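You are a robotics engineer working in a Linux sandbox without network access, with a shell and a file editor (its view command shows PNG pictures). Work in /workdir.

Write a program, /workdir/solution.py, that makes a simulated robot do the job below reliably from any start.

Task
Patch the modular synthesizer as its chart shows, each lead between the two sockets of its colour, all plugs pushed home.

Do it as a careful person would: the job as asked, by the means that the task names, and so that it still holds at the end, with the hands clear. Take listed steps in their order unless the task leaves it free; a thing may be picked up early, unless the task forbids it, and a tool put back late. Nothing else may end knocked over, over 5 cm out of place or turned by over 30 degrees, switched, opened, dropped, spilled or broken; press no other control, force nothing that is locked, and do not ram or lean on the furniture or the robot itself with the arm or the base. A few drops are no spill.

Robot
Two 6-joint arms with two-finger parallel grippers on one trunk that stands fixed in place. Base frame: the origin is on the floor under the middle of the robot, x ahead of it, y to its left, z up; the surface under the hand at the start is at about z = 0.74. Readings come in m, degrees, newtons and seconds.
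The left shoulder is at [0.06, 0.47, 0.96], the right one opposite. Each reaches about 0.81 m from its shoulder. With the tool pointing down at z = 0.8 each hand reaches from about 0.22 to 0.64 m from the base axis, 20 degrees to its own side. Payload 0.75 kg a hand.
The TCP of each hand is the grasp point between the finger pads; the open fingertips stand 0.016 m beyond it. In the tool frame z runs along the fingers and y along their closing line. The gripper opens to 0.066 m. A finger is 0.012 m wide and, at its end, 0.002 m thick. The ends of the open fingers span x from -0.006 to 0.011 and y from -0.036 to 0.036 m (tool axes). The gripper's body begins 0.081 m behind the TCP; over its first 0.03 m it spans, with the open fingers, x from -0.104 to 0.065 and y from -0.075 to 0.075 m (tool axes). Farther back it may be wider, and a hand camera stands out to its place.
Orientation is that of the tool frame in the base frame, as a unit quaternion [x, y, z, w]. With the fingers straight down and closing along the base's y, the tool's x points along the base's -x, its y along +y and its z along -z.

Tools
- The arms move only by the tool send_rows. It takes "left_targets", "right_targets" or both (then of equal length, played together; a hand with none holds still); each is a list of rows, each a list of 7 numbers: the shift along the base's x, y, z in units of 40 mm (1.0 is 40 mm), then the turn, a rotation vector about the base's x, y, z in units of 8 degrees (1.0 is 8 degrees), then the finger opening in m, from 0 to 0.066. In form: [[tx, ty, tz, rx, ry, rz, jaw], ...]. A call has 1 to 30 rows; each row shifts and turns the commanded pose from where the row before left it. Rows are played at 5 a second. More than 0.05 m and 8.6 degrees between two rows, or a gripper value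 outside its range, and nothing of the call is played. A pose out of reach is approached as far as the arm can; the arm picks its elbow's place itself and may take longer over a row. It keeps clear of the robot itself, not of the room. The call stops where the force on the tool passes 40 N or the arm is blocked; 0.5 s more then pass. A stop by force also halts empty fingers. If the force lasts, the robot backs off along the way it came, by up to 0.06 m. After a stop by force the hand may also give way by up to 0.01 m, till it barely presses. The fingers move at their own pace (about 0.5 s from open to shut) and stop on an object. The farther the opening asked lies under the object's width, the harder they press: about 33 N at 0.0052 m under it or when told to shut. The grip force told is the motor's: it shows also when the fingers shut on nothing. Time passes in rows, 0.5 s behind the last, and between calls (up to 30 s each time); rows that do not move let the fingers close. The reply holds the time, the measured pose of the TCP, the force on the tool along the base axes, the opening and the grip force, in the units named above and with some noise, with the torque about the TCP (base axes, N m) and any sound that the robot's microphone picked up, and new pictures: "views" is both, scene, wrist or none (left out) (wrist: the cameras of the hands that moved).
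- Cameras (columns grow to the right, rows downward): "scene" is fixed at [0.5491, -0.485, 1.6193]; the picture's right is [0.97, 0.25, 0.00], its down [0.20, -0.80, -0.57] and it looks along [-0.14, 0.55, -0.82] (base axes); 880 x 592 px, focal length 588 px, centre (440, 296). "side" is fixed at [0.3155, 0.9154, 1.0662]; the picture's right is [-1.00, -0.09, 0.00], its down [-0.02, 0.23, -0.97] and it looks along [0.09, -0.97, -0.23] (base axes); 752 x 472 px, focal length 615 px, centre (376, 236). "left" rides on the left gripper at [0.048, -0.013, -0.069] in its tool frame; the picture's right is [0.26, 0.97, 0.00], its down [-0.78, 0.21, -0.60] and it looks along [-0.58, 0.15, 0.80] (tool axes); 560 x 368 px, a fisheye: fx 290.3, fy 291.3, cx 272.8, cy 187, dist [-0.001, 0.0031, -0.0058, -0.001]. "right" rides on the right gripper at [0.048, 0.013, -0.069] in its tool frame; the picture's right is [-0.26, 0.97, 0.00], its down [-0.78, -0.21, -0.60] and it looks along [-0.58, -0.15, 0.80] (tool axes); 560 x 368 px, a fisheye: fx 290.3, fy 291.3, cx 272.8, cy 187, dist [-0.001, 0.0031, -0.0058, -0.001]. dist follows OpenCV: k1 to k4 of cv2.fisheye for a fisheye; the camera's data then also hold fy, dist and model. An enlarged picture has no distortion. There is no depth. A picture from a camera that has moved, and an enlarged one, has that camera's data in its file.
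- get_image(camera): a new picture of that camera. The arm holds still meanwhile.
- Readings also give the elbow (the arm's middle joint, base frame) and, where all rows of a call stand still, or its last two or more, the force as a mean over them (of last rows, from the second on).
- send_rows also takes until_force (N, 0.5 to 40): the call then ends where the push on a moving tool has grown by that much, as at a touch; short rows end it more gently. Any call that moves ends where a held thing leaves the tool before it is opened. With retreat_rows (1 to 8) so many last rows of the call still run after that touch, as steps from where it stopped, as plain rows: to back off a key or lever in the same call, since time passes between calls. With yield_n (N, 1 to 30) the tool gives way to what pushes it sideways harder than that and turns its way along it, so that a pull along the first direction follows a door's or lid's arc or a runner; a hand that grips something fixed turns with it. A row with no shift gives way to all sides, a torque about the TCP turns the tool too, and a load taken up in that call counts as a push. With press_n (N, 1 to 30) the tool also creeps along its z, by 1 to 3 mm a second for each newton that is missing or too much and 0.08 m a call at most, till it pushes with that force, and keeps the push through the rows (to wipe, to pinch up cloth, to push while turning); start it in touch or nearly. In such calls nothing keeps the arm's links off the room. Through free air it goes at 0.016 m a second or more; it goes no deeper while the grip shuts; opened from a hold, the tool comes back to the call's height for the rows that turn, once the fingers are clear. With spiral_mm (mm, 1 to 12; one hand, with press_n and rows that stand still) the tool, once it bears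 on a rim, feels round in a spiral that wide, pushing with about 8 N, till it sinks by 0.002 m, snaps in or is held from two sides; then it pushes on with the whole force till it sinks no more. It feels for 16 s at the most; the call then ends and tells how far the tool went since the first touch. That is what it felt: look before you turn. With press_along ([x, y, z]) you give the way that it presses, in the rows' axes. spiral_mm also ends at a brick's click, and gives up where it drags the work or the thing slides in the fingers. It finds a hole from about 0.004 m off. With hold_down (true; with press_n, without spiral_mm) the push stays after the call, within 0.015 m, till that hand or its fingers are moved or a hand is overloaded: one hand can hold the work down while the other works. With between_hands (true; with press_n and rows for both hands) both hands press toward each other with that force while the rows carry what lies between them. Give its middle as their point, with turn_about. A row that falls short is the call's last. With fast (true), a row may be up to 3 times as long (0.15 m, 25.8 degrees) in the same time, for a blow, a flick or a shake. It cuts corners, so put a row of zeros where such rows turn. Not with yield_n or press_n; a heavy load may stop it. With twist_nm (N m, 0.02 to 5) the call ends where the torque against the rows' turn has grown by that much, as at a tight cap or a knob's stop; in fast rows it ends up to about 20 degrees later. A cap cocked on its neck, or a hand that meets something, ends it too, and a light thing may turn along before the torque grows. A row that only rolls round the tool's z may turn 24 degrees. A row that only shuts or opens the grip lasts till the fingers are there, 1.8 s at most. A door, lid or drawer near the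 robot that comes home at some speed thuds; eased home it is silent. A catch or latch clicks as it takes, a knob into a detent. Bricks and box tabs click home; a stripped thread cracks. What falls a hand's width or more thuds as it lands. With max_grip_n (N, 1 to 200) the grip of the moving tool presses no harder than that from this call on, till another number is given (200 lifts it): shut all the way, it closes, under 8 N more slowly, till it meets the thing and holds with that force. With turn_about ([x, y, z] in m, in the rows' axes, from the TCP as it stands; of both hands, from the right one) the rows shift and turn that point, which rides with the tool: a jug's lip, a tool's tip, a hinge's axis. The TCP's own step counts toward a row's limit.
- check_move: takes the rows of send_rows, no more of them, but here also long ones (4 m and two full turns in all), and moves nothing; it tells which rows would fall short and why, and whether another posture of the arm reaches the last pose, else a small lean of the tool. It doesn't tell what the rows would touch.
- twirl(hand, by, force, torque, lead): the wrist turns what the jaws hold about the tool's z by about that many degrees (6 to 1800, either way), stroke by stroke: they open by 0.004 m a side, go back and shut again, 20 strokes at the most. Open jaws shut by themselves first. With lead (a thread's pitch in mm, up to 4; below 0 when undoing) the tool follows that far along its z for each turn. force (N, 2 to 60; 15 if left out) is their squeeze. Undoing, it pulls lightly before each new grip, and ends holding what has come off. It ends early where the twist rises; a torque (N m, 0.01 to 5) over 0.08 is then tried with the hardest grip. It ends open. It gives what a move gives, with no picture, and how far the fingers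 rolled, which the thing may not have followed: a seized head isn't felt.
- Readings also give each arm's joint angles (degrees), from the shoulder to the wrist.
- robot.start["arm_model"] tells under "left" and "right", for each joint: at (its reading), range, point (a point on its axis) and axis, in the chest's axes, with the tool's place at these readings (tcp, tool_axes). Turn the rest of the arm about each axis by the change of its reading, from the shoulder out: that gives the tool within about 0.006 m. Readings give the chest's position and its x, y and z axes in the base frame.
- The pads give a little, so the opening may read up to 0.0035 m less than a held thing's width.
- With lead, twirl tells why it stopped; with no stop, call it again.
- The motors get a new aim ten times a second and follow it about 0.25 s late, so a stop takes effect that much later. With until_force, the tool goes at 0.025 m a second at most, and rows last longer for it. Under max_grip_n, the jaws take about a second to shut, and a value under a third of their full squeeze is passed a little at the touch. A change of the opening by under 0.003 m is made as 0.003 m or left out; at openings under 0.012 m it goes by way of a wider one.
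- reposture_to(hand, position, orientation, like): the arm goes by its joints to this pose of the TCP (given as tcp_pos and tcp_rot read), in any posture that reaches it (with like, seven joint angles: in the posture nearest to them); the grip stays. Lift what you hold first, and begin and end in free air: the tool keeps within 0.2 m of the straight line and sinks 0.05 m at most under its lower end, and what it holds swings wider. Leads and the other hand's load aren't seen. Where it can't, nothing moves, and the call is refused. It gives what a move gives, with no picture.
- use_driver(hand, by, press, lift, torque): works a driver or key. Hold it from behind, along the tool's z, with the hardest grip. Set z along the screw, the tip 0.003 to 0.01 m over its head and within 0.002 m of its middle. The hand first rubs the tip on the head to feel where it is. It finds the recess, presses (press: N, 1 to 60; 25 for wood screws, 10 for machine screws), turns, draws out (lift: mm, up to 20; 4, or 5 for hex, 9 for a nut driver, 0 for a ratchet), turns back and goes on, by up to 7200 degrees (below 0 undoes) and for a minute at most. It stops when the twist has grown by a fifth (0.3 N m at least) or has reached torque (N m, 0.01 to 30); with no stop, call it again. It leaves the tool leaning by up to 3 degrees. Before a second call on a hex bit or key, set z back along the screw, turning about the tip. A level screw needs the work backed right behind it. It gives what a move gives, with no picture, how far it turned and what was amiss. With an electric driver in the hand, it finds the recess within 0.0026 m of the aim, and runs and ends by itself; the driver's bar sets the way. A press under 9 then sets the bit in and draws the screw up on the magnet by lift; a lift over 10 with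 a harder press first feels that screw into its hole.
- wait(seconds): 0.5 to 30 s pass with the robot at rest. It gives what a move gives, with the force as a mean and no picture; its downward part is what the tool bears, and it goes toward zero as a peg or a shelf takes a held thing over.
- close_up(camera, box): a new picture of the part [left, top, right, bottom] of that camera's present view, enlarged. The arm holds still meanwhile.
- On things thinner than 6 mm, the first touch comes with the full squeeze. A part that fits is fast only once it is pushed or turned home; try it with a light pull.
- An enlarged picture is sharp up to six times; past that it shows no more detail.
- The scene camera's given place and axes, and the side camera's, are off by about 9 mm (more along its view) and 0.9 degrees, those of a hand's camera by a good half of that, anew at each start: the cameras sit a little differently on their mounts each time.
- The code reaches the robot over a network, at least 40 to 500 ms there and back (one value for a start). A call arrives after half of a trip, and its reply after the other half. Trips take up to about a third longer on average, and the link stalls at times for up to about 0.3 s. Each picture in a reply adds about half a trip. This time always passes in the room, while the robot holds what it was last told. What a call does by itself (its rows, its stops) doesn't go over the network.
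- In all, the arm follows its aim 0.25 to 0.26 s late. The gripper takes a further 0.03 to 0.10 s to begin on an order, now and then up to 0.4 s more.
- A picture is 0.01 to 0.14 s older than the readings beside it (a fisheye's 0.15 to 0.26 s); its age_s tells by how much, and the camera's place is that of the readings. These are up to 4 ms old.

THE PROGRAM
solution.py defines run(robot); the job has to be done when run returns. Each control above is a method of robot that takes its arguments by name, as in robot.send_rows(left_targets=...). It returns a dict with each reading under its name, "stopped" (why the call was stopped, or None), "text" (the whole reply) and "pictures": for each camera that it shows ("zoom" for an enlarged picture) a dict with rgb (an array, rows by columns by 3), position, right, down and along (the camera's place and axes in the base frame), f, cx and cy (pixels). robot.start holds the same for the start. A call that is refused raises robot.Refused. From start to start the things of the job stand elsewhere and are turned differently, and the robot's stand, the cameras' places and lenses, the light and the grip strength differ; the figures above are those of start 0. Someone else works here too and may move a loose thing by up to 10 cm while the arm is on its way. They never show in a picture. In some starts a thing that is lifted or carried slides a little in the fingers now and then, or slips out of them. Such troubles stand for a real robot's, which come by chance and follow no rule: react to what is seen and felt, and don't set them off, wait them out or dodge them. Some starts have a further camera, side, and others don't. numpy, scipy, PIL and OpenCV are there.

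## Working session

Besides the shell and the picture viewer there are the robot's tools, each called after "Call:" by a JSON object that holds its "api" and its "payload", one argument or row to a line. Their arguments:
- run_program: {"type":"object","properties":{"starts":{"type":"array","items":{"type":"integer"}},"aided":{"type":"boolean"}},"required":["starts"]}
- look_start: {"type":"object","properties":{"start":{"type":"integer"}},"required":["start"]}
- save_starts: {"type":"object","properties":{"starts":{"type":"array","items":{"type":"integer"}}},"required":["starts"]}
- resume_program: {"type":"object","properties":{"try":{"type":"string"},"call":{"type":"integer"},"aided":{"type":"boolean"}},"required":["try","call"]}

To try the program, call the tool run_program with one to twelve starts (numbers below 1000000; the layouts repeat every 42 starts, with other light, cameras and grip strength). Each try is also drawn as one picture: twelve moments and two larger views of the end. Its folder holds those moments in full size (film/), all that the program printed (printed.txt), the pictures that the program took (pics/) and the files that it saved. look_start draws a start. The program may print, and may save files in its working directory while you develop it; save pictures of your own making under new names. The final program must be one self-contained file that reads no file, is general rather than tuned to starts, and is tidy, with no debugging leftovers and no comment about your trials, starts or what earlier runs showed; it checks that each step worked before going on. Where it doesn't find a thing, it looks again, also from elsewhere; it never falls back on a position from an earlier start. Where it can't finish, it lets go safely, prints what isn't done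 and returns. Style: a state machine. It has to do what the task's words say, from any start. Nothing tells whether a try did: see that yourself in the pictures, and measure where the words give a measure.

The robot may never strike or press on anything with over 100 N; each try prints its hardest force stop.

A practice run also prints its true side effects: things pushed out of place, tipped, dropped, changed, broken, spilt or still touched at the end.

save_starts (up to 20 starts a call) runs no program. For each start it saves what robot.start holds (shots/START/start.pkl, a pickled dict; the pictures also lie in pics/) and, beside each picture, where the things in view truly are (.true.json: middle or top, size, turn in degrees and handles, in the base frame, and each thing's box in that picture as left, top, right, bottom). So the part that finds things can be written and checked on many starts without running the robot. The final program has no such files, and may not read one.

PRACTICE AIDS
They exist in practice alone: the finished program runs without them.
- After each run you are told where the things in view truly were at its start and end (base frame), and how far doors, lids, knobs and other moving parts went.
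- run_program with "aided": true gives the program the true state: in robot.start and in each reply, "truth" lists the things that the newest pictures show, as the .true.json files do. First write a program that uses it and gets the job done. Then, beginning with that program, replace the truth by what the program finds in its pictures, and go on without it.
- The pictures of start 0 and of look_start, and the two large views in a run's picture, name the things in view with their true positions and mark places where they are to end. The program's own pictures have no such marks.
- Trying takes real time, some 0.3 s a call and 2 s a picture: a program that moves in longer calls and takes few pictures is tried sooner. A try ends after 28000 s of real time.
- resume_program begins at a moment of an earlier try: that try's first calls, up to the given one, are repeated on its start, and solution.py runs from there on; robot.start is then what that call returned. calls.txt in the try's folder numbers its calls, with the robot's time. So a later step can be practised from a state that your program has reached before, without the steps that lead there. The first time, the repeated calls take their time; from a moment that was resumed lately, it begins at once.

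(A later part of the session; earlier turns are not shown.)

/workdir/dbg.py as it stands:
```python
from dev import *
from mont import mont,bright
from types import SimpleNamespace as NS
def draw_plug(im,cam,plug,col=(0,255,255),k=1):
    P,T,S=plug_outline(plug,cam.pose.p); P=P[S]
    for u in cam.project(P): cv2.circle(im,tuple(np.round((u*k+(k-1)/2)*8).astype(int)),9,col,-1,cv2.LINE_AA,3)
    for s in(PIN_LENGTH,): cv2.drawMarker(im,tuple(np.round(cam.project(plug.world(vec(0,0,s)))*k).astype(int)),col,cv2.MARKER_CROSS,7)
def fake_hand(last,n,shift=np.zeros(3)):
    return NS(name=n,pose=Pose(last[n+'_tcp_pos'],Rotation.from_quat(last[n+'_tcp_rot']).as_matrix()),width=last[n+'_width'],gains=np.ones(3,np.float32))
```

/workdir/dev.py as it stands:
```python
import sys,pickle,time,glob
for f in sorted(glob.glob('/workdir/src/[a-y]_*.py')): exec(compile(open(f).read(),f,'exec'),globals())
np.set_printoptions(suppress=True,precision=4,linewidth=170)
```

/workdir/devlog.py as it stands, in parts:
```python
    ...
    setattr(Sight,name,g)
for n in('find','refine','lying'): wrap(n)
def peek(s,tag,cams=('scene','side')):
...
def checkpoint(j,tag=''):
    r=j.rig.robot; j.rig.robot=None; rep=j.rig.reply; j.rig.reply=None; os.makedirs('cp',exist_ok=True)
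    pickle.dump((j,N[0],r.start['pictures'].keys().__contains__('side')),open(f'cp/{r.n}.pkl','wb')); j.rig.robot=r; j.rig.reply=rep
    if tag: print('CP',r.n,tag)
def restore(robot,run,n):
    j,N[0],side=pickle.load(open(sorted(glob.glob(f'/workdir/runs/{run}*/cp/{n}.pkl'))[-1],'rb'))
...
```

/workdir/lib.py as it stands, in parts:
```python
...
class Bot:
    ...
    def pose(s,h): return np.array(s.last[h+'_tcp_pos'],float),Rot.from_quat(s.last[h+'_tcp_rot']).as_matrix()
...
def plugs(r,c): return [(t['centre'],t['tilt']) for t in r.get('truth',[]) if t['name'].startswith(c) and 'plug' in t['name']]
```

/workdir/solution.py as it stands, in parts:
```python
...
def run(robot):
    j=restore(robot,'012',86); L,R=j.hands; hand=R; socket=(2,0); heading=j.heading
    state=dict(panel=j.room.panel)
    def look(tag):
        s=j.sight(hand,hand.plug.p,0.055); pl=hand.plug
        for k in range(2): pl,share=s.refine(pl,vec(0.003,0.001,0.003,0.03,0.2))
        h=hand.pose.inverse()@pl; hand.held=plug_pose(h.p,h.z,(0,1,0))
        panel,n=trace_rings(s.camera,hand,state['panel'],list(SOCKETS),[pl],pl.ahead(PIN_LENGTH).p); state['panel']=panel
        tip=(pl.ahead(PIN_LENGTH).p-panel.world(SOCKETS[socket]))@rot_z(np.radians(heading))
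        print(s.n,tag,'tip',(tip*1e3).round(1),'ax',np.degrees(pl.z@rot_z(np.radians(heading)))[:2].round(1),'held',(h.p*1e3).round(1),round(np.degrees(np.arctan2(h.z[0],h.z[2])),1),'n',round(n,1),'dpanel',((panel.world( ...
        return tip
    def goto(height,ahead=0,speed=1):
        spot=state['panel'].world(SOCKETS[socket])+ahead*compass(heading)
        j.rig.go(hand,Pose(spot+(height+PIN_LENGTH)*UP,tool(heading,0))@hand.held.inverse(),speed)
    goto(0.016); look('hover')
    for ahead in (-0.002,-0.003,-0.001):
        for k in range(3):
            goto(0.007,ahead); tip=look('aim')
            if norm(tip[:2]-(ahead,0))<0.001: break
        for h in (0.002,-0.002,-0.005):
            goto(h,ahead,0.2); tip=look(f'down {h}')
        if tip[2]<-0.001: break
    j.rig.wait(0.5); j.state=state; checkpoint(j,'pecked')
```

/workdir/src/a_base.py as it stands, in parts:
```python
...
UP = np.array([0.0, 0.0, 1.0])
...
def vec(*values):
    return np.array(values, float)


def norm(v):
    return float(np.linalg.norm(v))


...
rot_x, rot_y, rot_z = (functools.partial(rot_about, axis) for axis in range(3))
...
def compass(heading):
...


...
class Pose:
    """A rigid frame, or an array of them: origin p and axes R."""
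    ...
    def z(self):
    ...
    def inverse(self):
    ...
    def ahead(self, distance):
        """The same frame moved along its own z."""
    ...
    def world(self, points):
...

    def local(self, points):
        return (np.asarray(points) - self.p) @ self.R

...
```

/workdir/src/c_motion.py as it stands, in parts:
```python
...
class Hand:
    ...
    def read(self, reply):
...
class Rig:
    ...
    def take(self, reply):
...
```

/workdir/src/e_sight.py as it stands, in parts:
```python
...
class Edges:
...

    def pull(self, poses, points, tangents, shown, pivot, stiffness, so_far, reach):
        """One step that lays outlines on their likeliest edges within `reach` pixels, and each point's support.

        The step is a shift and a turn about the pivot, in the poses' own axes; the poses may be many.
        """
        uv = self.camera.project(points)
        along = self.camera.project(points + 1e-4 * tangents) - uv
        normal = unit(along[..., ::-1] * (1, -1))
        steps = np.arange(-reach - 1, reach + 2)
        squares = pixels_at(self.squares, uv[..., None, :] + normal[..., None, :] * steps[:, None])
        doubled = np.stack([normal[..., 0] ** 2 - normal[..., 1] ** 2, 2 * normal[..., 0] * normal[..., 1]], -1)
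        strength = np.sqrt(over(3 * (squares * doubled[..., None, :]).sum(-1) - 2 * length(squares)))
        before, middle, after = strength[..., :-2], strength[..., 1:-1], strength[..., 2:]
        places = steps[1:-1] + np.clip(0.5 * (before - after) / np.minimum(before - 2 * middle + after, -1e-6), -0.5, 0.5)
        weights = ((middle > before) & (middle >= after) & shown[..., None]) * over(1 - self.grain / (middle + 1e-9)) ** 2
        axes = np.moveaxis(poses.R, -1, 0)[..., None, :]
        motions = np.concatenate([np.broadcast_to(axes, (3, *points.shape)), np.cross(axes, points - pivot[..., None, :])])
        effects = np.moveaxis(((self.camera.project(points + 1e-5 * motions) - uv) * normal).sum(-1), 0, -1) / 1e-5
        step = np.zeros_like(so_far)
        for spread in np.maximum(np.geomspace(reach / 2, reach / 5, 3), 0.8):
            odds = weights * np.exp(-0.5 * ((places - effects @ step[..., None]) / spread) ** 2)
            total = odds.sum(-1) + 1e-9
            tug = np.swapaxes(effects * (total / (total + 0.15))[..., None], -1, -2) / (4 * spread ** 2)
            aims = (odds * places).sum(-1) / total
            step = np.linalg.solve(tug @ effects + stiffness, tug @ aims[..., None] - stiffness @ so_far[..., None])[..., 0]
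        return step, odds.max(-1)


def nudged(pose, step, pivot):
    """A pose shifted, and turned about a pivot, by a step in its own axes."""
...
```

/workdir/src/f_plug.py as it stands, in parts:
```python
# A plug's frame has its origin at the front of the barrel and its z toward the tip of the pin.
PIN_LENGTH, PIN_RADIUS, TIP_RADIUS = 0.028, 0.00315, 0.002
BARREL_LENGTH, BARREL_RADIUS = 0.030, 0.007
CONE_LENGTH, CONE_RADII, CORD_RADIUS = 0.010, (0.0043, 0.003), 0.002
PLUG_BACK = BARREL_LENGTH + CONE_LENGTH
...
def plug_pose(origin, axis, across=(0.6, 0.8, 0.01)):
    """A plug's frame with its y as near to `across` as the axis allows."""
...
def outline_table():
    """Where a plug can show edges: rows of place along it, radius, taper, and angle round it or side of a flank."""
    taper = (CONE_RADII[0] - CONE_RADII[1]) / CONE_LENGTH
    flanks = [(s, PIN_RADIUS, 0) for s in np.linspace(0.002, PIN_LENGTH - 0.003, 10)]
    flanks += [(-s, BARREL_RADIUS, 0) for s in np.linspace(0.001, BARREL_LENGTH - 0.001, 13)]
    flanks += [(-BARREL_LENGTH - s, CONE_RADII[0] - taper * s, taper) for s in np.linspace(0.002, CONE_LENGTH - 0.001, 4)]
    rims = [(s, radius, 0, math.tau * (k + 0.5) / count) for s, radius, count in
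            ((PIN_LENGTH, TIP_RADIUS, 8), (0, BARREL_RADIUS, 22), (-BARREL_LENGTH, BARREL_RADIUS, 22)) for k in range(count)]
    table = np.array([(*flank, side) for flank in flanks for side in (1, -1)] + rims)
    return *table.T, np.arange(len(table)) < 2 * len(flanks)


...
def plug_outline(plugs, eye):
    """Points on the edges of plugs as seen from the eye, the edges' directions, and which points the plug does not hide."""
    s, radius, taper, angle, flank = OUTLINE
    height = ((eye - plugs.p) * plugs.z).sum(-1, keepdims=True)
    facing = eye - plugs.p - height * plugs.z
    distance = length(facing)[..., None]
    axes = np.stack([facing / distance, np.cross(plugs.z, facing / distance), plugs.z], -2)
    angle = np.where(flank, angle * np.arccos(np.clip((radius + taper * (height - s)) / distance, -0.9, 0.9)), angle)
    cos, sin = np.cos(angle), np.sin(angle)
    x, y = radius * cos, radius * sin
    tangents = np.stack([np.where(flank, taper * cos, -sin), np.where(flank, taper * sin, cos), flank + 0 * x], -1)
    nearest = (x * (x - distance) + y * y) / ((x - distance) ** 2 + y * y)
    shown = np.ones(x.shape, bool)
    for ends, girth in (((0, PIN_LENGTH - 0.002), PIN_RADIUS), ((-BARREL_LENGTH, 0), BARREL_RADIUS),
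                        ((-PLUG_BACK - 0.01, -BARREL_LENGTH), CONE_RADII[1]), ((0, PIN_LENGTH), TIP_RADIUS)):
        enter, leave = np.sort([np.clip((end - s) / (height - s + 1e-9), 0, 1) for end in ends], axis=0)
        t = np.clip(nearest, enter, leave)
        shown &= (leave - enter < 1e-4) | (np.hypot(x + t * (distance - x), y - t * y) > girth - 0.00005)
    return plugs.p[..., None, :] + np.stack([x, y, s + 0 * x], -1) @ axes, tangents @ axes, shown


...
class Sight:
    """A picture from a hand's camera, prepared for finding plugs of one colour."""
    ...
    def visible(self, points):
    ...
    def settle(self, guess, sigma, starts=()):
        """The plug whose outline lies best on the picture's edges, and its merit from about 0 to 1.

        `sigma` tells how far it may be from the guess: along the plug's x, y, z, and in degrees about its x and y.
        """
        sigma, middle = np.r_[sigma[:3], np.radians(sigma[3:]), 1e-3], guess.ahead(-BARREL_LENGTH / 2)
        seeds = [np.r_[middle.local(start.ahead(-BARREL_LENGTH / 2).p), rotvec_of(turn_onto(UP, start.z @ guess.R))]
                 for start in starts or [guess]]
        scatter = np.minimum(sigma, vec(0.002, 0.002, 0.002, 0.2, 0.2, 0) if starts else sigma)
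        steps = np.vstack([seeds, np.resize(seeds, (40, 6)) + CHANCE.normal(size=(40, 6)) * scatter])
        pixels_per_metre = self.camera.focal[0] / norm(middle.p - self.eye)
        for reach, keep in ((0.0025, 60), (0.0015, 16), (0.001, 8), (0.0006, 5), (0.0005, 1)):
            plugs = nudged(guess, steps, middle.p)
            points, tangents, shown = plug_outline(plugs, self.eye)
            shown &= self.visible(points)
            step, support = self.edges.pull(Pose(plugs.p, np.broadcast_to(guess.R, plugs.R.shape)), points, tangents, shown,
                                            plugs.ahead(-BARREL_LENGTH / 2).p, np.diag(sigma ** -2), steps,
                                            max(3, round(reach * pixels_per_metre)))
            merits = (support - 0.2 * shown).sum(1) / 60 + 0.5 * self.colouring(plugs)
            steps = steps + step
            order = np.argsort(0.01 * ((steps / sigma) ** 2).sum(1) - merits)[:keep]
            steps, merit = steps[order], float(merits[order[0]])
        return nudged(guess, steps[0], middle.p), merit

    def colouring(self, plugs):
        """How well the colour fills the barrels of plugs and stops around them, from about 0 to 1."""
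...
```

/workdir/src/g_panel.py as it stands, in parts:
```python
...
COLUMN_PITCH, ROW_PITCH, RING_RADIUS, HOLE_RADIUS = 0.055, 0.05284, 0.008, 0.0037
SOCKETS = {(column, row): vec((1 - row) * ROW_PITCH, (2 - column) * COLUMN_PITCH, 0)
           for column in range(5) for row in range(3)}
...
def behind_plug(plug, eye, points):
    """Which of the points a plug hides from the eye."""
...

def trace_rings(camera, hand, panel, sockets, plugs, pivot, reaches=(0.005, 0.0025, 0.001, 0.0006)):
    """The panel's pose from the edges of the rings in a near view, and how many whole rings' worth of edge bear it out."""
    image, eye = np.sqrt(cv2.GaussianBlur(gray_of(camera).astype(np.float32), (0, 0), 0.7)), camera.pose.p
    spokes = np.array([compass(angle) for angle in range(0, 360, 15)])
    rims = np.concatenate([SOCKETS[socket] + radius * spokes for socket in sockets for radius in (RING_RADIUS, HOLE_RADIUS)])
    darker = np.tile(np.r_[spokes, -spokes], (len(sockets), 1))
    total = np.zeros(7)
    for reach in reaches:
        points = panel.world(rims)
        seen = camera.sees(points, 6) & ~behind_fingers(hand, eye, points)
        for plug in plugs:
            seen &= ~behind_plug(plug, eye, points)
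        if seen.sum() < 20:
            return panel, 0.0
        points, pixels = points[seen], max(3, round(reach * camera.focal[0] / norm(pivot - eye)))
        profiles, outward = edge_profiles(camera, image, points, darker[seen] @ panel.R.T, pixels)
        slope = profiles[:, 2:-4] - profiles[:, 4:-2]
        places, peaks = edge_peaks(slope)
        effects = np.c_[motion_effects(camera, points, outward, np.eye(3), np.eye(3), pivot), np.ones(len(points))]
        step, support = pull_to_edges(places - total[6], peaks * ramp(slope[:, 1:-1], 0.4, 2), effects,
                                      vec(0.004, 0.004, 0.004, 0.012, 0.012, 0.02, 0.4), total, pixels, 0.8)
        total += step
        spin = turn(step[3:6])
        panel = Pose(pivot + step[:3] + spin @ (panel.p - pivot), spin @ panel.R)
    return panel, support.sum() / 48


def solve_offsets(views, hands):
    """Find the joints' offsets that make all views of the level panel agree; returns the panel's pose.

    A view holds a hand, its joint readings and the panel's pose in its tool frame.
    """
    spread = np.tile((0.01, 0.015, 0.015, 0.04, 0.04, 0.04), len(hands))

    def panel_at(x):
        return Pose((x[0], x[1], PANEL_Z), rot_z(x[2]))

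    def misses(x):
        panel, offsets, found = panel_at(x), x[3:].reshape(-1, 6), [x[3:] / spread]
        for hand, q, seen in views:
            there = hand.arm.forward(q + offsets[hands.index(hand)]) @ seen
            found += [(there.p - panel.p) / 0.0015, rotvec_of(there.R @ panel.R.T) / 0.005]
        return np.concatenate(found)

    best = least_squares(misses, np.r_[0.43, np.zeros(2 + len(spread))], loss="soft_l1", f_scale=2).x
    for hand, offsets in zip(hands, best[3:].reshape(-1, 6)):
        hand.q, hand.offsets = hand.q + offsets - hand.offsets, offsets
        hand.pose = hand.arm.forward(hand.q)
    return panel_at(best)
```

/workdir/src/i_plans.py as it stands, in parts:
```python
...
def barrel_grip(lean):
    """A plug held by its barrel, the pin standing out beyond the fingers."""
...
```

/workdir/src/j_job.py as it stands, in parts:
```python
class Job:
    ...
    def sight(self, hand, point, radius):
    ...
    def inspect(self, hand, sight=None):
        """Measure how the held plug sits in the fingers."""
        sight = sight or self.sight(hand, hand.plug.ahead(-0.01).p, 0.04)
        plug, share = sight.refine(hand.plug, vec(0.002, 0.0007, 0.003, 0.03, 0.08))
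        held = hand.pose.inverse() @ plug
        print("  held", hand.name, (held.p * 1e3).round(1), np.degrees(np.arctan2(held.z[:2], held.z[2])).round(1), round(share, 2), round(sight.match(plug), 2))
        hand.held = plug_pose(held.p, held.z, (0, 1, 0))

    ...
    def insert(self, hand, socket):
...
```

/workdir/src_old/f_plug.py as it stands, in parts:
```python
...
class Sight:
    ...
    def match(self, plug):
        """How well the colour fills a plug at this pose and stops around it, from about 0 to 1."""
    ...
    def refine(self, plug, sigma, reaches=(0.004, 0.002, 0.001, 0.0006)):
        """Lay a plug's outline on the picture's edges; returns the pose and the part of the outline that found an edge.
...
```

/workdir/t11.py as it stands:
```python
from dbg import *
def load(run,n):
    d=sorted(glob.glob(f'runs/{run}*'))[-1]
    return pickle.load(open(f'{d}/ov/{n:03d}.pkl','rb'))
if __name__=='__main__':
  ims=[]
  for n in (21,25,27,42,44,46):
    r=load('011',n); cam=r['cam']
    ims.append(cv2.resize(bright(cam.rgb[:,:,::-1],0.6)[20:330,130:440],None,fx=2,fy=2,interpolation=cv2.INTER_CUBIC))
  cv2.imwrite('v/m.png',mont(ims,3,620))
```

View /workdir/v/m.png

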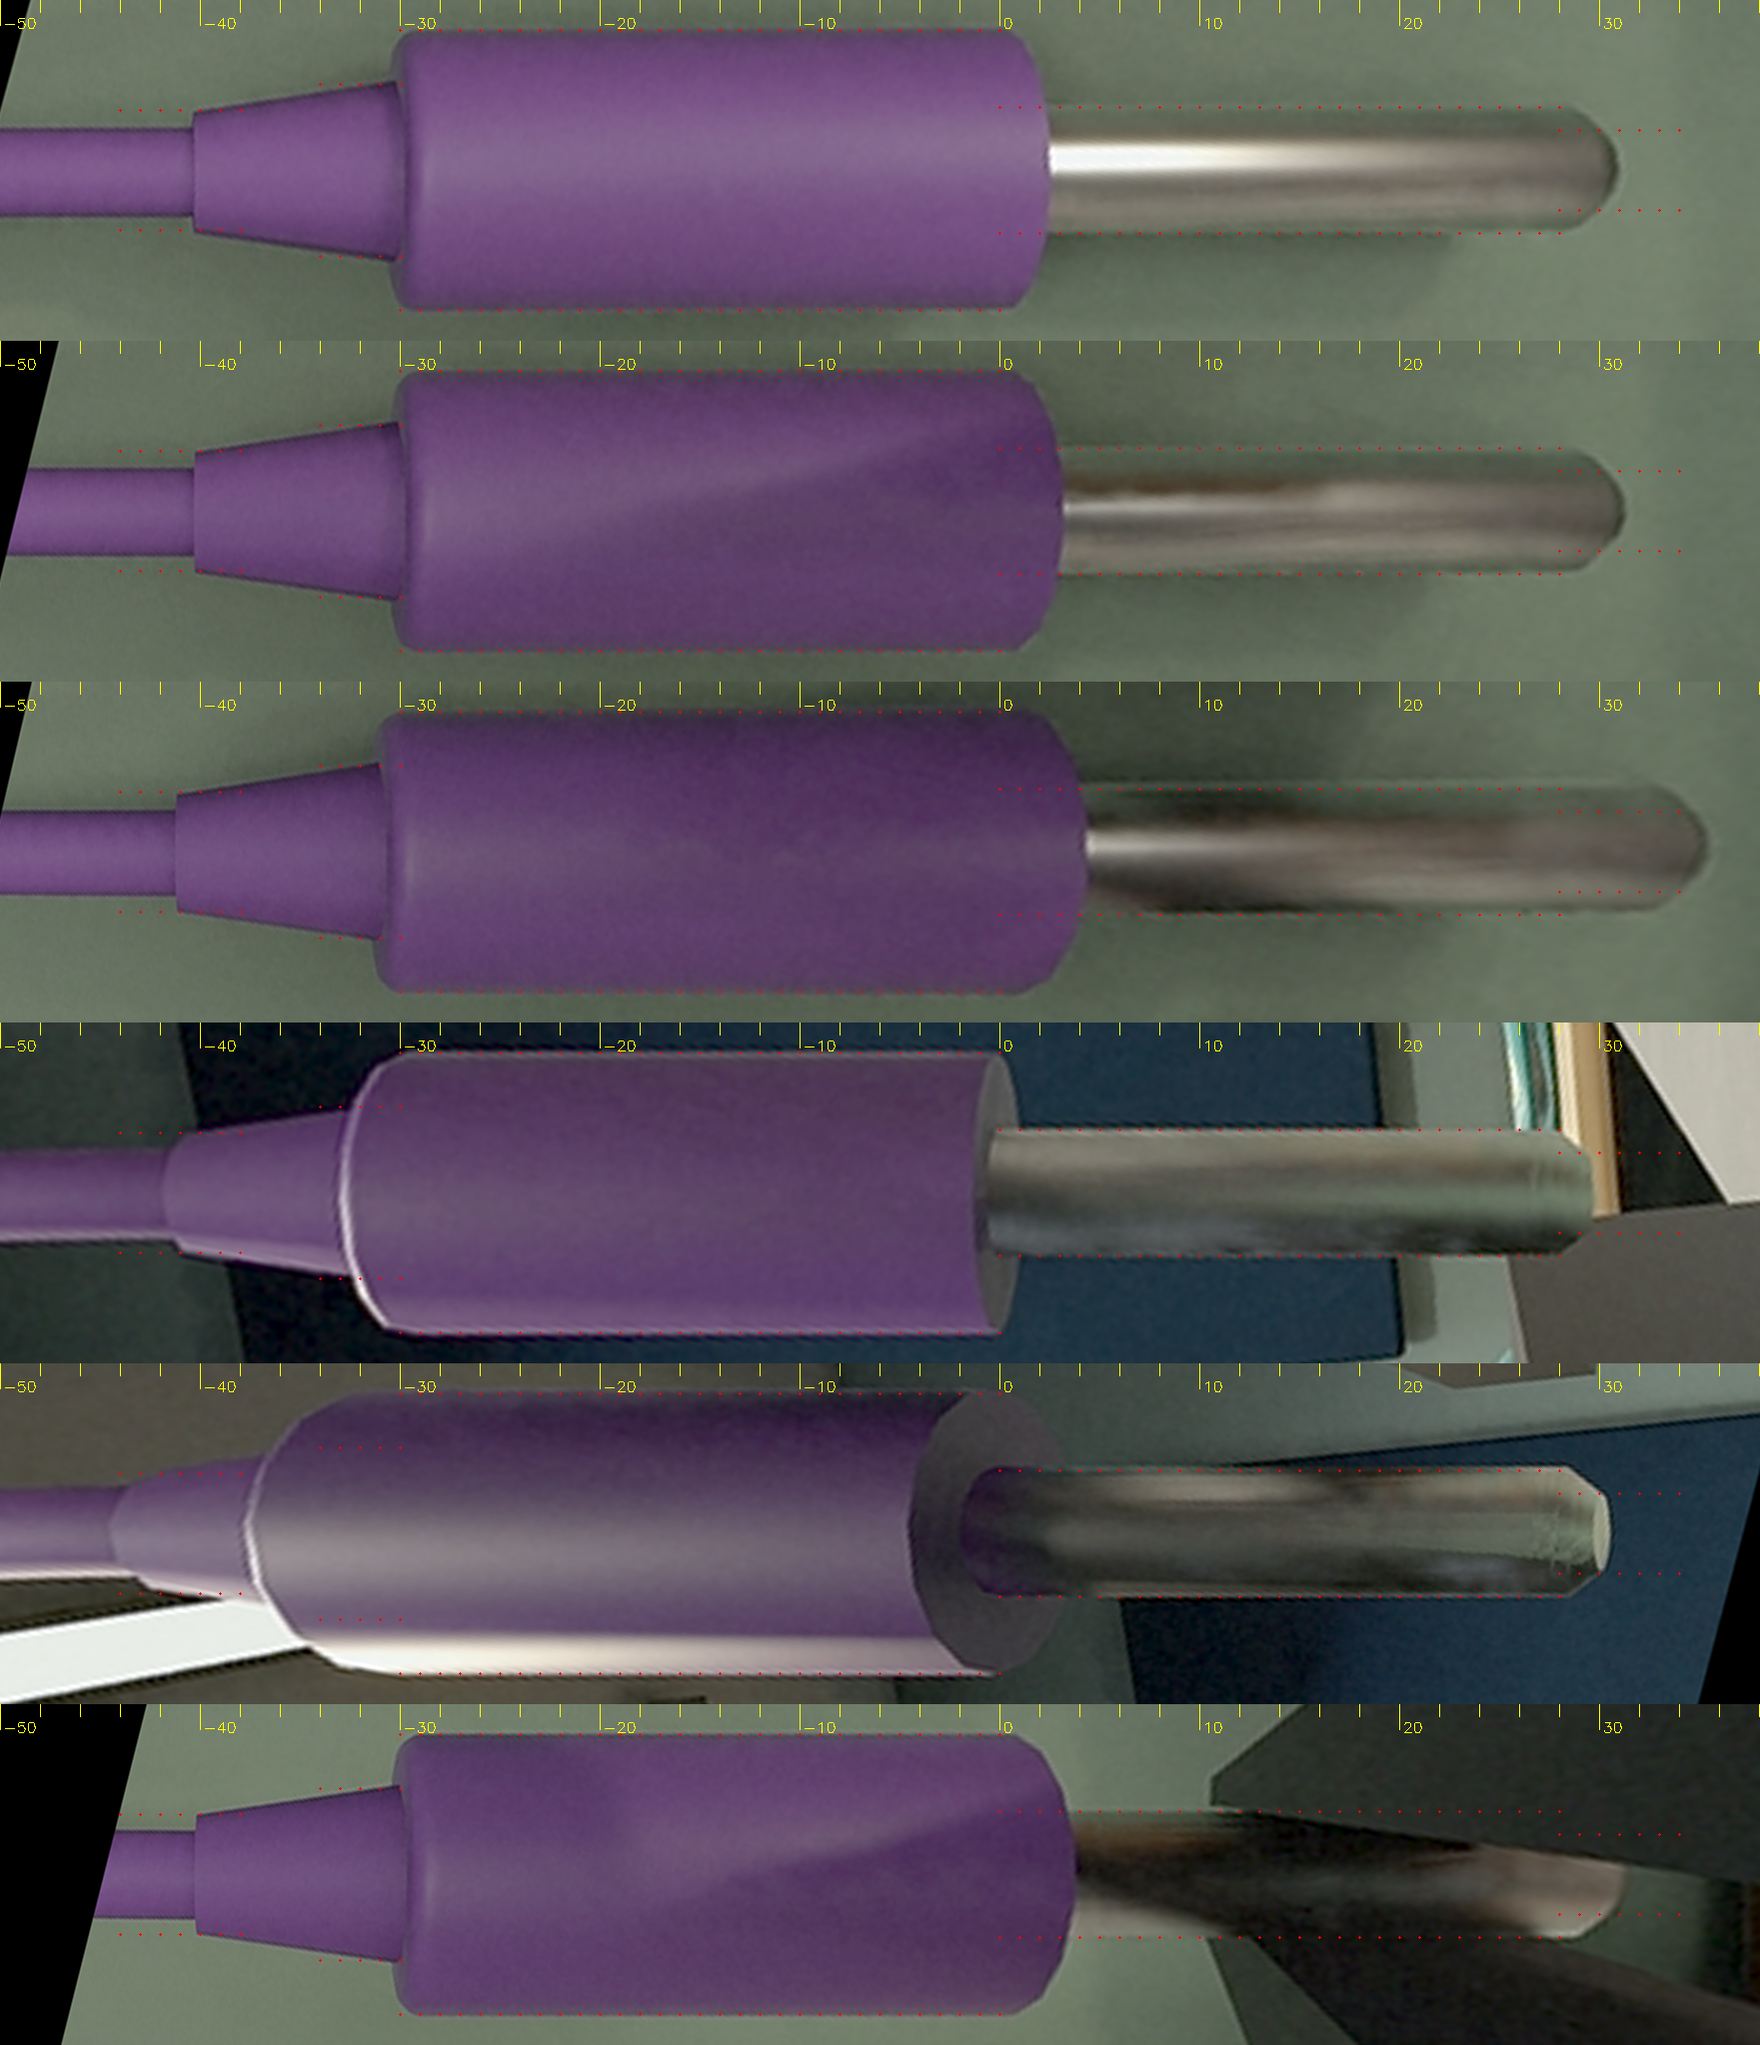

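```bash
cd /workdir && python3 - <<'E'
p='src/f_plug.py'; s=open(p).read()
s=s.replace("0.028, 0.00315, 0.002\n","0.030, 0.00315, 0.00175\n").replace("(0.0043, 0.003), 0.002","(0.0045, 0.003), 0.0022")
s=s.replace("(-BARREL_LENGTH, BARREL_RADIUS, 22))","(0.0004 - BARREL_LENGTH, BARREL_RADIUS - 0.0003, 22))")
s=s.replace("((-BARREL_LENGTH, 0), BARREL_RADIUS),","((0.001 - BARREL_LENGTH, 0), BARREL_RADIUS),")
s=s.replace("np.linspace(0.001, BARREL_LENGTH - 0.001, 13)","np.linspace(0.001, BARREL_LENGTH - 0.002, 13)")
open(p,'w').write(s)
p='src/g_panel.py'; s=open(p).read()
a=s.index("def trace_rings("); b=s.index("def solve_offsets(")
s=s[:a]+'''def trace_rings(sight, panel, sockets, plugs, pivot):
    """The panel's pose from the edges of the rings in a near view, and how many rings' worth of edge bear it out."""
    spokes = np.array([compass(angle) for angle in range(0, 360, 18)])
    rims = np.concatenate([SOCKETS[socket] + radius * spokes for socket in sockets for radius in (RING_RADIUS, HOLE_RADIUS)])
    shown = sight.visible(panel.world(rims))
    for plug in plugs:
        shown &= ~behind_plug(plug, sight.eye, panel.world(rims))
    if shown.sum() < 20:
        return panel, 0.0
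    rims, tangents = rims[shown], np.resize(np.cross(UP, spokes), rims.shape)[shown] @ panel.R.T
    sigma, pixels_per_metre = vec(0.005, 0.005, 0.004, 0.012, 0.012, 0.02), sight.camera.focal[0] / norm(pivot - sight.eye)
    steps = np.array([(x, y, 0, 0, 0, 0) for x, y in itertools.product(np.linspace(-0.006, 0.006, 5), repeat=2)])
    for reach, keep in ((0.002, 6), (0.001, 2), (0.0006, 1)):
        points = nudged(panel, steps, pivot).spread(rims)
        step, support = sight.edges.pull(panel.R, points, tangents, True, pivot, np.diag(sigma ** -2), steps,
                                         max(3, round(reach * pixels_per_metre)))
        order = np.argsort(-support.sum(1))[:keep]
        steps, rings = (steps + step)[order], support[order[0]].sum() / 40
    return nudged(panel, steps[0], pivot), rings


'''+s[b:]
open(p,'w').write(s)
p='src/a_base.py'; s=open(p).read()
s=s.replace('''    def local(self''','''    def spread(self, points):
        """A list of points placed in each of an array of frames."""
        return points @ np.swapaxes(self.R, -1, -2) + self.p[..., None, :]

    def local(self''')
open(p,'w').write(s)
p='src/e_sight.py'; s=open(p).read()
s=s.replace("def pull(self, poses, points","def pull(self, axes, points").replace("in the poses' own axes; the poses may be many.","in the given axes; the outlines may be many.")
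s=s.replace("axes = np.moveaxis(poses.R, -1, 0)[..., None, :]","axes = axes.T[:, None, None]")
s=s.replace("& shown[..., None])","& np.asarray(shown)[..., None])")
open(p,'w').write(s)
p='src/f_plug.py'; s=open(p).read()
s=s.replace("""self.edges.pull(Pose(plugs.p, np.broadcast_to(guess.R, plugs.R.shape)), points, tangents, shown,
                                            plugs.ahead(-BARREL_LENGTH / 2).p, np.diag(sigma ** -2), steps,
                                            max(3, round(reach * pixels_per_metre)))""","""self.edges.pull(guess.R, points, tangents, shown, plugs.ahead(-BARREL_LENGTH / 2).p,
                                            np.diag(sigma ** -2), steps, max(3, round(reach * pixels_per_metre)))""")
open(p,'w').write(s)
p='devlog.py'; s=open(p).read()
s=s.replace("('find','refine','lying')","('find','settle','lying')")
open(p,'w').write(s)
p='src/j_job.py'; s=open(p).read()
s=s.replace("plug, share = sight.refine(hand.plug, vec(0.002, 0.0007, 0.003, 0.03, 0.08))","plug, share = sight.settle(hand.plug, vec(0.002, 0.0007, 0.003, 2, 6))").replace("round(sight.match(plug), 2)","round(float(sight.colouring(plug)), 2)")
open(p,'w').write(s)
s=open('solution.py').read()
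s=s.replace("        for k in range(2): pl,share=s.refine(pl,vec(0.003,0.001,0.003,0.03,0.2))\n","        pl,share=s.settle(pl,vec(0.002,0.0007,0.003,2,8))\n")
s=s.replace("trace_rings(s.camera,hand,","trace_rings(s,").replace("(-0.002,-0.003,-0.001)","(0,-0.001,0.001)").replace("goto(0.007,ahead)","goto(0.005,ahead)")
open('solution.py','w').write(s)
E
cat > t12.py <<'E'
from t11 import *
base=Pose((0.4017,0.0184,0.81),rot_z(np.radians(-1.3)))
for run,ns in(('011',(21,22,23,24,25,26,42,43,44,45)),('013',(20,21,22,23,24,25))):
  for n in ns:
    r=load(run,n); cam=r['cam']; hand=r['hand']; s=Sight(cam,hand,'purple'); t=time.time()
    pl,m=s.settle(hand.pose@barrel_grip(27),vec(0.003,0.0007,0.003,2,10))
    sock=SOCKETS[(2,0) if n<40 else (3,2)]
    panel,c=trace_rings(s,base,list(SOCKETS),[pl],pl.ahead(PIN_LENGTH).p)
    h=hand.pose.inverse()@pl; tip=(panel.local(pl.ahead(PIN_LENGTH).p)-sock)@rot_z(np.radians(54))
    print(n,((panel.world(sock)-base.world(sock))*1e3).round(1),round(c,1),'tip',(tip*1e3).round(1),'held',(h.p*1e3).round(1),round(np.degrees(np.arctan2(h.z[0],h.z[2])),1),round(m,2),round(time.time()-t,2))
E
python3 t12.py
```

```text
21 [-0.4 -2.1 -3.9] 2.8 tip [ 0.   2.1 19.4] held [11.5  0.  20.7] 25.2 0.41 0.06
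22 [ 2.2 -3.7 -0.1] 2.3 tip [-1.1  2.5  1. ] held [11.5 -0.  21. ] 25.0 0.37 0.07
23 [ 1.  -2.5  2.2] 2.5 tip [-0.6 -0.3 -1.7] held [11.3 -0.1 20.9] 25.0 0.36 0.06
24 [ 3.  -2.9  3.2] 2.3 tip [ 0.3 -0.2  0.3] held [11.9  0.1 20.5] 26.9 0.38 0.06
25 [ 0.5 -3.3  3.4] 1.3 tip [ 5.3 -2.3 -0.3] held [12.7  0.  20.3] 31.6 0.47 0.05
26 [ 0.4 -3.7  3.6] 1.3 tip [ 5.4 -2.3 -0.5] held [14.1 -0.  19.1] 41.4 0.54 0.06
42 [0.7 1.  0.1] 4.4 tip [-1.5  1.9 16.7] held [11.6  0.2 23.7] 25.8 0.55 0.07
43 [0.8 0.5 0.4] 3.3 tip [-0.3  0.5  5.2] held [11.6  0.2 23.5] 25.8 0.53 0.07
44 [0.9 0.3 2.9] 2.5 tip [2.1 0.8 0.9] held [12.6  0.1 23.2] 30.6 0.51 0.07
45 [1.4 0.6 3. ] 2.4 tip [2.2 0.7 0.8] held [14.7  0.1 20.5] 43.2 0.46 0.07
20 [ 0.9 -2.2  0.5] 3.3 tip [ 0.8 -0.5 15.2] held [11.6  0.2 22.6] 26.1 0.54 0.07
21 [ 0.6 -2.4  2.3] 3.0 tip [-1.3 -0.8  3.6] held [11.7  0.1 22.3] 26.1 0.56 0.07
22 [ 0.8 -2.   1.9] 3.3 tip [-5.8  0.4 10.5] held [10.9 -0.1 23.6] 27.3 0.49 0.07
23 [ 0.8 -1.5  1.9] 2.9 tip [-10.9   0.9  10.3] held [11.5 -0.  23.3] 25.6 0.55 0.06
24 [ 0.9 -1.3  1.9] 2.5 tip [-11.7   1.5   6.7] held [11.2  0.  23.1] 27.4 0.54 0.06
25 [ 1.  -1.5  1.9] 2.2 tip [-12.2   1.6   1.5] held [11.3  0.  23.1] 27.9 0.53 0.06
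```

Call:
{"api": "resume_program", "payload": {
  "try": "012_start0",
  "call": 86
}}

```text
start 0: the program ran to its end; ended at 156 s after 23 calls; force stops 0; side effects: sy purple a is still touched; sy purple b is still touched; sy purple lead is still touched; picture: runs/014_start0/film.png
truly, at the start (base frame, m): red synthesizer lead middle [0.281, 0.341, 0.743]; red synthesizer plug middle [0.272, 0.24, 0.747], turned 42.0 degrees; red synthesizer plug middle [0.312, 0.244, 0.747], turned 159.0 degrees; yellow synthesizer lead middle [0.265, -0.291, 0.743]; yellow synthesizer plug middle [0.253, -0.19, 0.747], turned 121.0 degrees; yellow synthesizer plug middle [0.293, -0.193, 0.747], turned 51.0 degrees; blue synthesizer lead middle [0.392, 0.373, 0.743]; blue synthesizer plug middle [0.359, 0.276, 0.747], turned 27.0 degrees; blue synthesizer plug middle [0.398, 0.271, 0.747], turned 144.0 degrees; white synthesizer lead middle [0.434, -0.294, 0.743]; white synthesizer plug middle [0.406, -0.196, 0.747], turned 131.0 degrees; white synthesizer plug middle [0.446, -0.193, 0.747], turned 60.0 degrees; purple synthesizer lead middle [0.454, 0.357, 0.743]; purple synthesizer plug middle [0.446, 0.255, 0.747], turned 42.0 degrees; purple synthesizer plug middle [0.486, 0.26, 0.747], turned 159.0 degrees; orange synthesizer lead middle [0.517, -0.295, 0.743]
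truly, at the end (base frame, m): red synthesizer lead middle [0.281, 0.341, 0.743]; red synthesizer plug middle [0.272, 0.24, 0.747], turned 42.0 degrees; red synthesizer plug middle [0.312, 0.244, 0.747], turned 159.0 degrees; yellow synthesizer lead middle [0.265, -0.291, 0.743]; yellow synthesizer plug middle [0.253, -0.19, 0.747], turned 121.0 degrees; yellow synthesizer plug middle [0.293, -0.193, 0.747], turned 51.0 degrees; blue synthesizer lead middle [0.392, 0.373, 0.743]; blue synthesizer plug middle [0.359, 0.276, 0.747], turned 27.0 degrees; blue synthesizer plug middle [0.398, 0.271, 0.747], turned 144.0 degrees; white synthesizer lead middle [0.434, -0.294, 0.743]; white synthesizer plug middle [0.406, -0.196, 0.747], turned 131.0 degrees; white synthesizer plug middle [0.446, -0.193, 0.747], turned 60.0 degrees; purple synthesizer lead middle [0.484, 0.028, 0.88]; purple synthesizer plug middle [0.562, 0.076, 0.891], turned 87.0 degrees; purple synthesizer plug middle [0.446, 0.017, 0.845], turned 163.0 degrees; orange synthesizer lead middle [0.517, -0.295, 0.743]
20 hover tip [ 0.8 -0.3 16. ] ax [-1.3 -0.6] held [11.5  0.1 22.8] 26.2 n 3.3 dpanel [ 0.5 -2.2  1.1] F [ 4.8 -0.8  5.1] None
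21 aim tip [ 0.1 -0.6  4. ] ax [-0.1 -0.2] held [11.6  0.2 22.4] 26.2 n 3.1 dpanel [ 0.3 -2.5  2. ] F [20.8 -0.2 -1.3] None
22 down 0.002 tip [-0.6 -0.3  3.7] ax [ 0. -0.] held [11.7  0.2 22.3] 26.1 n 3.1 dpanel [ 0.1 -2.2  2.1] F [ 5.3 -0.   3.1] None
23 down -0.002 tip [ 1.4 -0.2  1.2] ax [ 0.6 -0. ] held [11.6  0.1 22.5] 26.1 n 3.0 dpanel [ 0.4 -2.2  2.4] F [-4.6 -1.2  7.2] None
24 down -0.005 tip [ 1.6 -0.2  0.9] ax [-0.8 -0.1] held [11.5  0.  22.9] 27.2 n 3.0 dpanel [ 0.6 -2.3  2.4] F [-14.8  -0.3   5.3] None
25 aim tip [-2.5  0.1 -1. ] ax [-1.8  0.1] held [11.6 -0.  23.2] 28.6 n 2.9 dpanel [ 0.1 -2.5  2.4] F [20.8 -0.3 -1.4] None
26 aim tip [-2.   0.6  0.9] ax [ 0.  -0.1] held [11.1 -0.1 23.9] 28.3 n 2.9 dpanel [ 0.3 -2.3  2.3] F [19.8 -0.9 -2.5] None
27 aim tip [-0.8  0.7  4.5] ax [ 0. -0.] held [11.2 -0.1 23.9] 28.4 n 3.1 dpanel [ 0.5 -2.2  2.5] F [-2.6 -1.3 -3.8] None
28 down 0.002 tip [-1.1  1.6  1.9] ax [0.3 0.3] held [11.3  0.  23.7] 28.2 n 3.0 dpanel [ 0.6 -3.   2.1] F [-3.1 -0.3  2.8] None
29 down -0.002 tip [ 0.7 -0.6 -0.2] ax [0.  0.1] held [11.1 -0.1 24. ] 28.4 n 2.7 dpanel [ 0.6 -2.3  2.4] F [-3.  -0.9  3.8] None
30 down -0.005 tip [-1.5  0.3 -6.3] ax [-2.5  0.4] held [11.2 -0.2 25. ] 31.1 n 2.8 dpanel [ 0.2 -2.3  2.5] F [ 1.3 -0.6 -1.1] None
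CP 109 pecked
```

```bash
cd /workdir && cat > solution.py <<'E'
import sys
sys.path.insert(0,'/workdir')
from devlog import *
def run(robot):
    j=restore(robot,'014',109); L,R=j.hands; hand=R; socket=(2,0); heading=j.heading
    state=j.state
    def look(tag):
        s=j.sight(hand,hand.plug.p,0.055); pl=hand.plug
        pl,share=s.settle(pl,vec(0.002,0.0007,0.003,2,8))
        h=hand.pose.inverse()@pl; hand.held=plug_pose(h.p,h.z,(0,1,0))
        panel,n=trace_rings(s,state['panel'],list(SOCKETS),[pl],pl.p); state['panel']=panel
        tip=(pl.p-panel.world(SOCKETS[socket]))@rot_z(np.radians(heading))
        print(s.n,tag,'front',(tip*1e3).round(1),'ax',np.degrees(pl.z@rot_z(np.radians(heading)))[:2].round(1),'held',(h.p*1e3).round(1),round(np.degrees(np.arctan2(h.z[0],h.z[2])),1),'n',round(n,1),'dpanel',((panel.world(SOCKETS[socket])-j.room.panel.world(SOCKETS[socket]))*1e3).round(1),'F',(hand.force@rot_z(np.radians(heading))).round(1),j.rig.reply.get('sound'),hand.width)
        return tip
    for k in range(11):
        j.rig.take(j.rig.robot.send_rows(right_targets=[[0,0,-0.002/0.04,0,0,0,0]]*2+[[0]*7]*3)); look(k)
        if 'lick' in j.rig.reply['text']: print(j.rig.reply['text'][:300])
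        checkpoint(j)
E
```

```text
(no output)
```

Call:
{"api": "resume_program", "payload": {
  "try": "014_start0",
  "call": 109
}}

```text
start 0: the program ran to its end; ended at 177 s after 22 calls; force stops 0; side effects: sy purple a is still touched; sy purple b is still touched; sy purple lead is still touched; picture: runs/015_start0/film.png
truly, at the start (base frame, m): red synthesizer lead middle [0.281, 0.341, 0.743]; red synthesizer plug middle [0.272, 0.24, 0.747], turned 42.0 degrees; red synthesizer plug middle [0.312, 0.244, 0.747], turned 159.0 degrees; yellow synthesizer lead middle [0.265, -0.291, 0.743]; yellow synthesizer plug middle [0.253, -0.19, 0.747], turned 121.0 degrees; yellow synthesizer plug middle [0.293, -0.193, 0.747], turned 51.0 degrees; blue synthesizer lead middle [0.392, 0.373, 0.743]; blue synthesizer plug middle [0.359, 0.276, 0.747], turned 27.0 degrees; blue synthesizer plug middle [0.398, 0.271, 0.747], turned 144.0 degrees; white synthesizer lead middle [0.434, -0.294, 0.743]; white synthesizer plug middle [0.406, -0.196, 0.747], turned 131.0 degrees; white synthesizer plug middle [0.446, -0.193, 0.747], turned 60.0 degrees; purple synthesizer lead middle [0.454, 0.357, 0.743]; purple synthesizer plug middle [0.446, 0.255, 0.747], turned 42.0 degrees; purple synthesizer plug middle [0.486, 0.26, 0.747], turned 159.0 degrees; orange synthesizer lead middle [0.517, -0.295, 0.743]
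truly, at the end (base frame, m): red synthesizer lead middle [0.281, 0.341, 0.743]; red synthesizer plug middle [0.272, 0.24, 0.747], turned 42.0 degrees; red synthesizer plug middle [0.312, 0.244, 0.747], turned 159.0 degrees; yellow synthesizer lead middle [0.265, -0.291, 0.743]; yellow synthesizer plug middle [0.253, -0.19, 0.747], turned 121.0 degrees; yellow synthesizer plug middle [0.293, -0.193, 0.747], turned 51.0 degrees; blue synthesizer lead middle [0.392, 0.373, 0.743]; blue synthesizer plug middle [0.359, 0.276, 0.747], turned 27.0 degrees; blue synthesizer plug middle [0.398, 0.271, 0.747], turned 144.0 degrees; white synthesizer lead middle [0.434, -0.294, 0.743]; white synthesizer plug middle [0.406, -0.196, 0.747], turned 131.0 degrees; white synthesizer plug middle [0.446, -0.193, 0.747], turned 60.0 degrees; purple synthesizer lead middle [0.487, 0.029, 0.871]; purple synthesizer plug middle [0.561, 0.076, 0.89], turned 87.0 degrees; purple synthesizer plug middle [0.447, 0.018, 0.834], turned 166.0 degrees; orange synthesizer lead middle [0.517, -0.295, 0.743]
31 0 front [ 0.3  0.  23.2] ax [-2.9  0.7] held [11.  -0.2 25.5] 31.4 n 2.7 dpanel [ 0.1 -2.3  2.4] F [ 4.9 -1.   4. ] None 0.0125
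32 1 front [ 0.1 -0.  21.6] ax [0.3 0. ] held [10.6 -0.2 24.6] 28.5 n 2.7 dpanel [ 0.  -2.2  2.6] F [-4.2 -0.2  2.8] None 0.0125
33 2 front [-0.1  0.2 20.1] ax [-1.1  0.3] held [11.1 -0.2 24.8] 29.9 n 2.5 dpanel [ 0.1 -2.2  2.4] F [-0.7 -0.8  6.1] None 0.0125
34 3 front [ 0.2  0.2 18.2] ax [-2.5  0.3] held [11.4 -0.2 24.8] 31.6 n 2.5 dpanel [ 0.  -2.   2.7] F [ 1.5 -0.6  8. ] None 0.0125
35 4 front [ 0.8  0.3 17.7] ax [-2.4  0.3] held [11.4 -0.1 24.3] 31.8 n 2.4 dpanel [ 0.2 -2.1  2.8] F [-0.1 -0.8 10.9] None 0.0125
36 5 front [ 1.5  0.1 14.7] ax [-2.5  0. ] held [11.3 -0.2 24.1] 32.0 n 2.3 dpanel [ 0.1 -2.3  2.7] F [-0.4 -0.8 10.2] None 0.0125
37 6 front [ 1.5  0.1 12.4] ax [-2.3  0.2] held [11.2 -0.1 24.2] 31.8 n 2.1 dpanel [ 0.3 -2.2  2.9] F [-2.  -2.3 15.7] None 0.0125
38 7 front [ 1.6  0.  12.4] ax [-2.9  0.2] held [11.4 -0.1 24. ] 32.6 n 2.1 dpanel [ 0.4 -2.2  2.5] F [-4.1  0.5 18.6] None 0.0125
39 8 front [ 1.6  0.  12.3] ax [-3.6  0.4] held [11.7 -0.1 23.6] 33.6 n 2.2 dpanel [ 0.4 -2.2  2.8] F [-10.2  -0.8  20.5] None 0.0125
40 9 front [ 0.4  0.1 12.9] ax [-9.1  1.2] held [12.6  0.1 21.1] 39.5 n 2.1 dpanel [ 0.4 -2.1  2.6] F [-10.5  -1.8  21.5] None 0.0125
41 10 front [ 1.8 -0.1 11.6] ax [-5.8  0.9] held [12.2 -0.2 21.2] 36.5 n 2.2 dpanel [ 0.4 -2.   2.7] F [-10.3  -0.8  22.6] None 0.0125
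```

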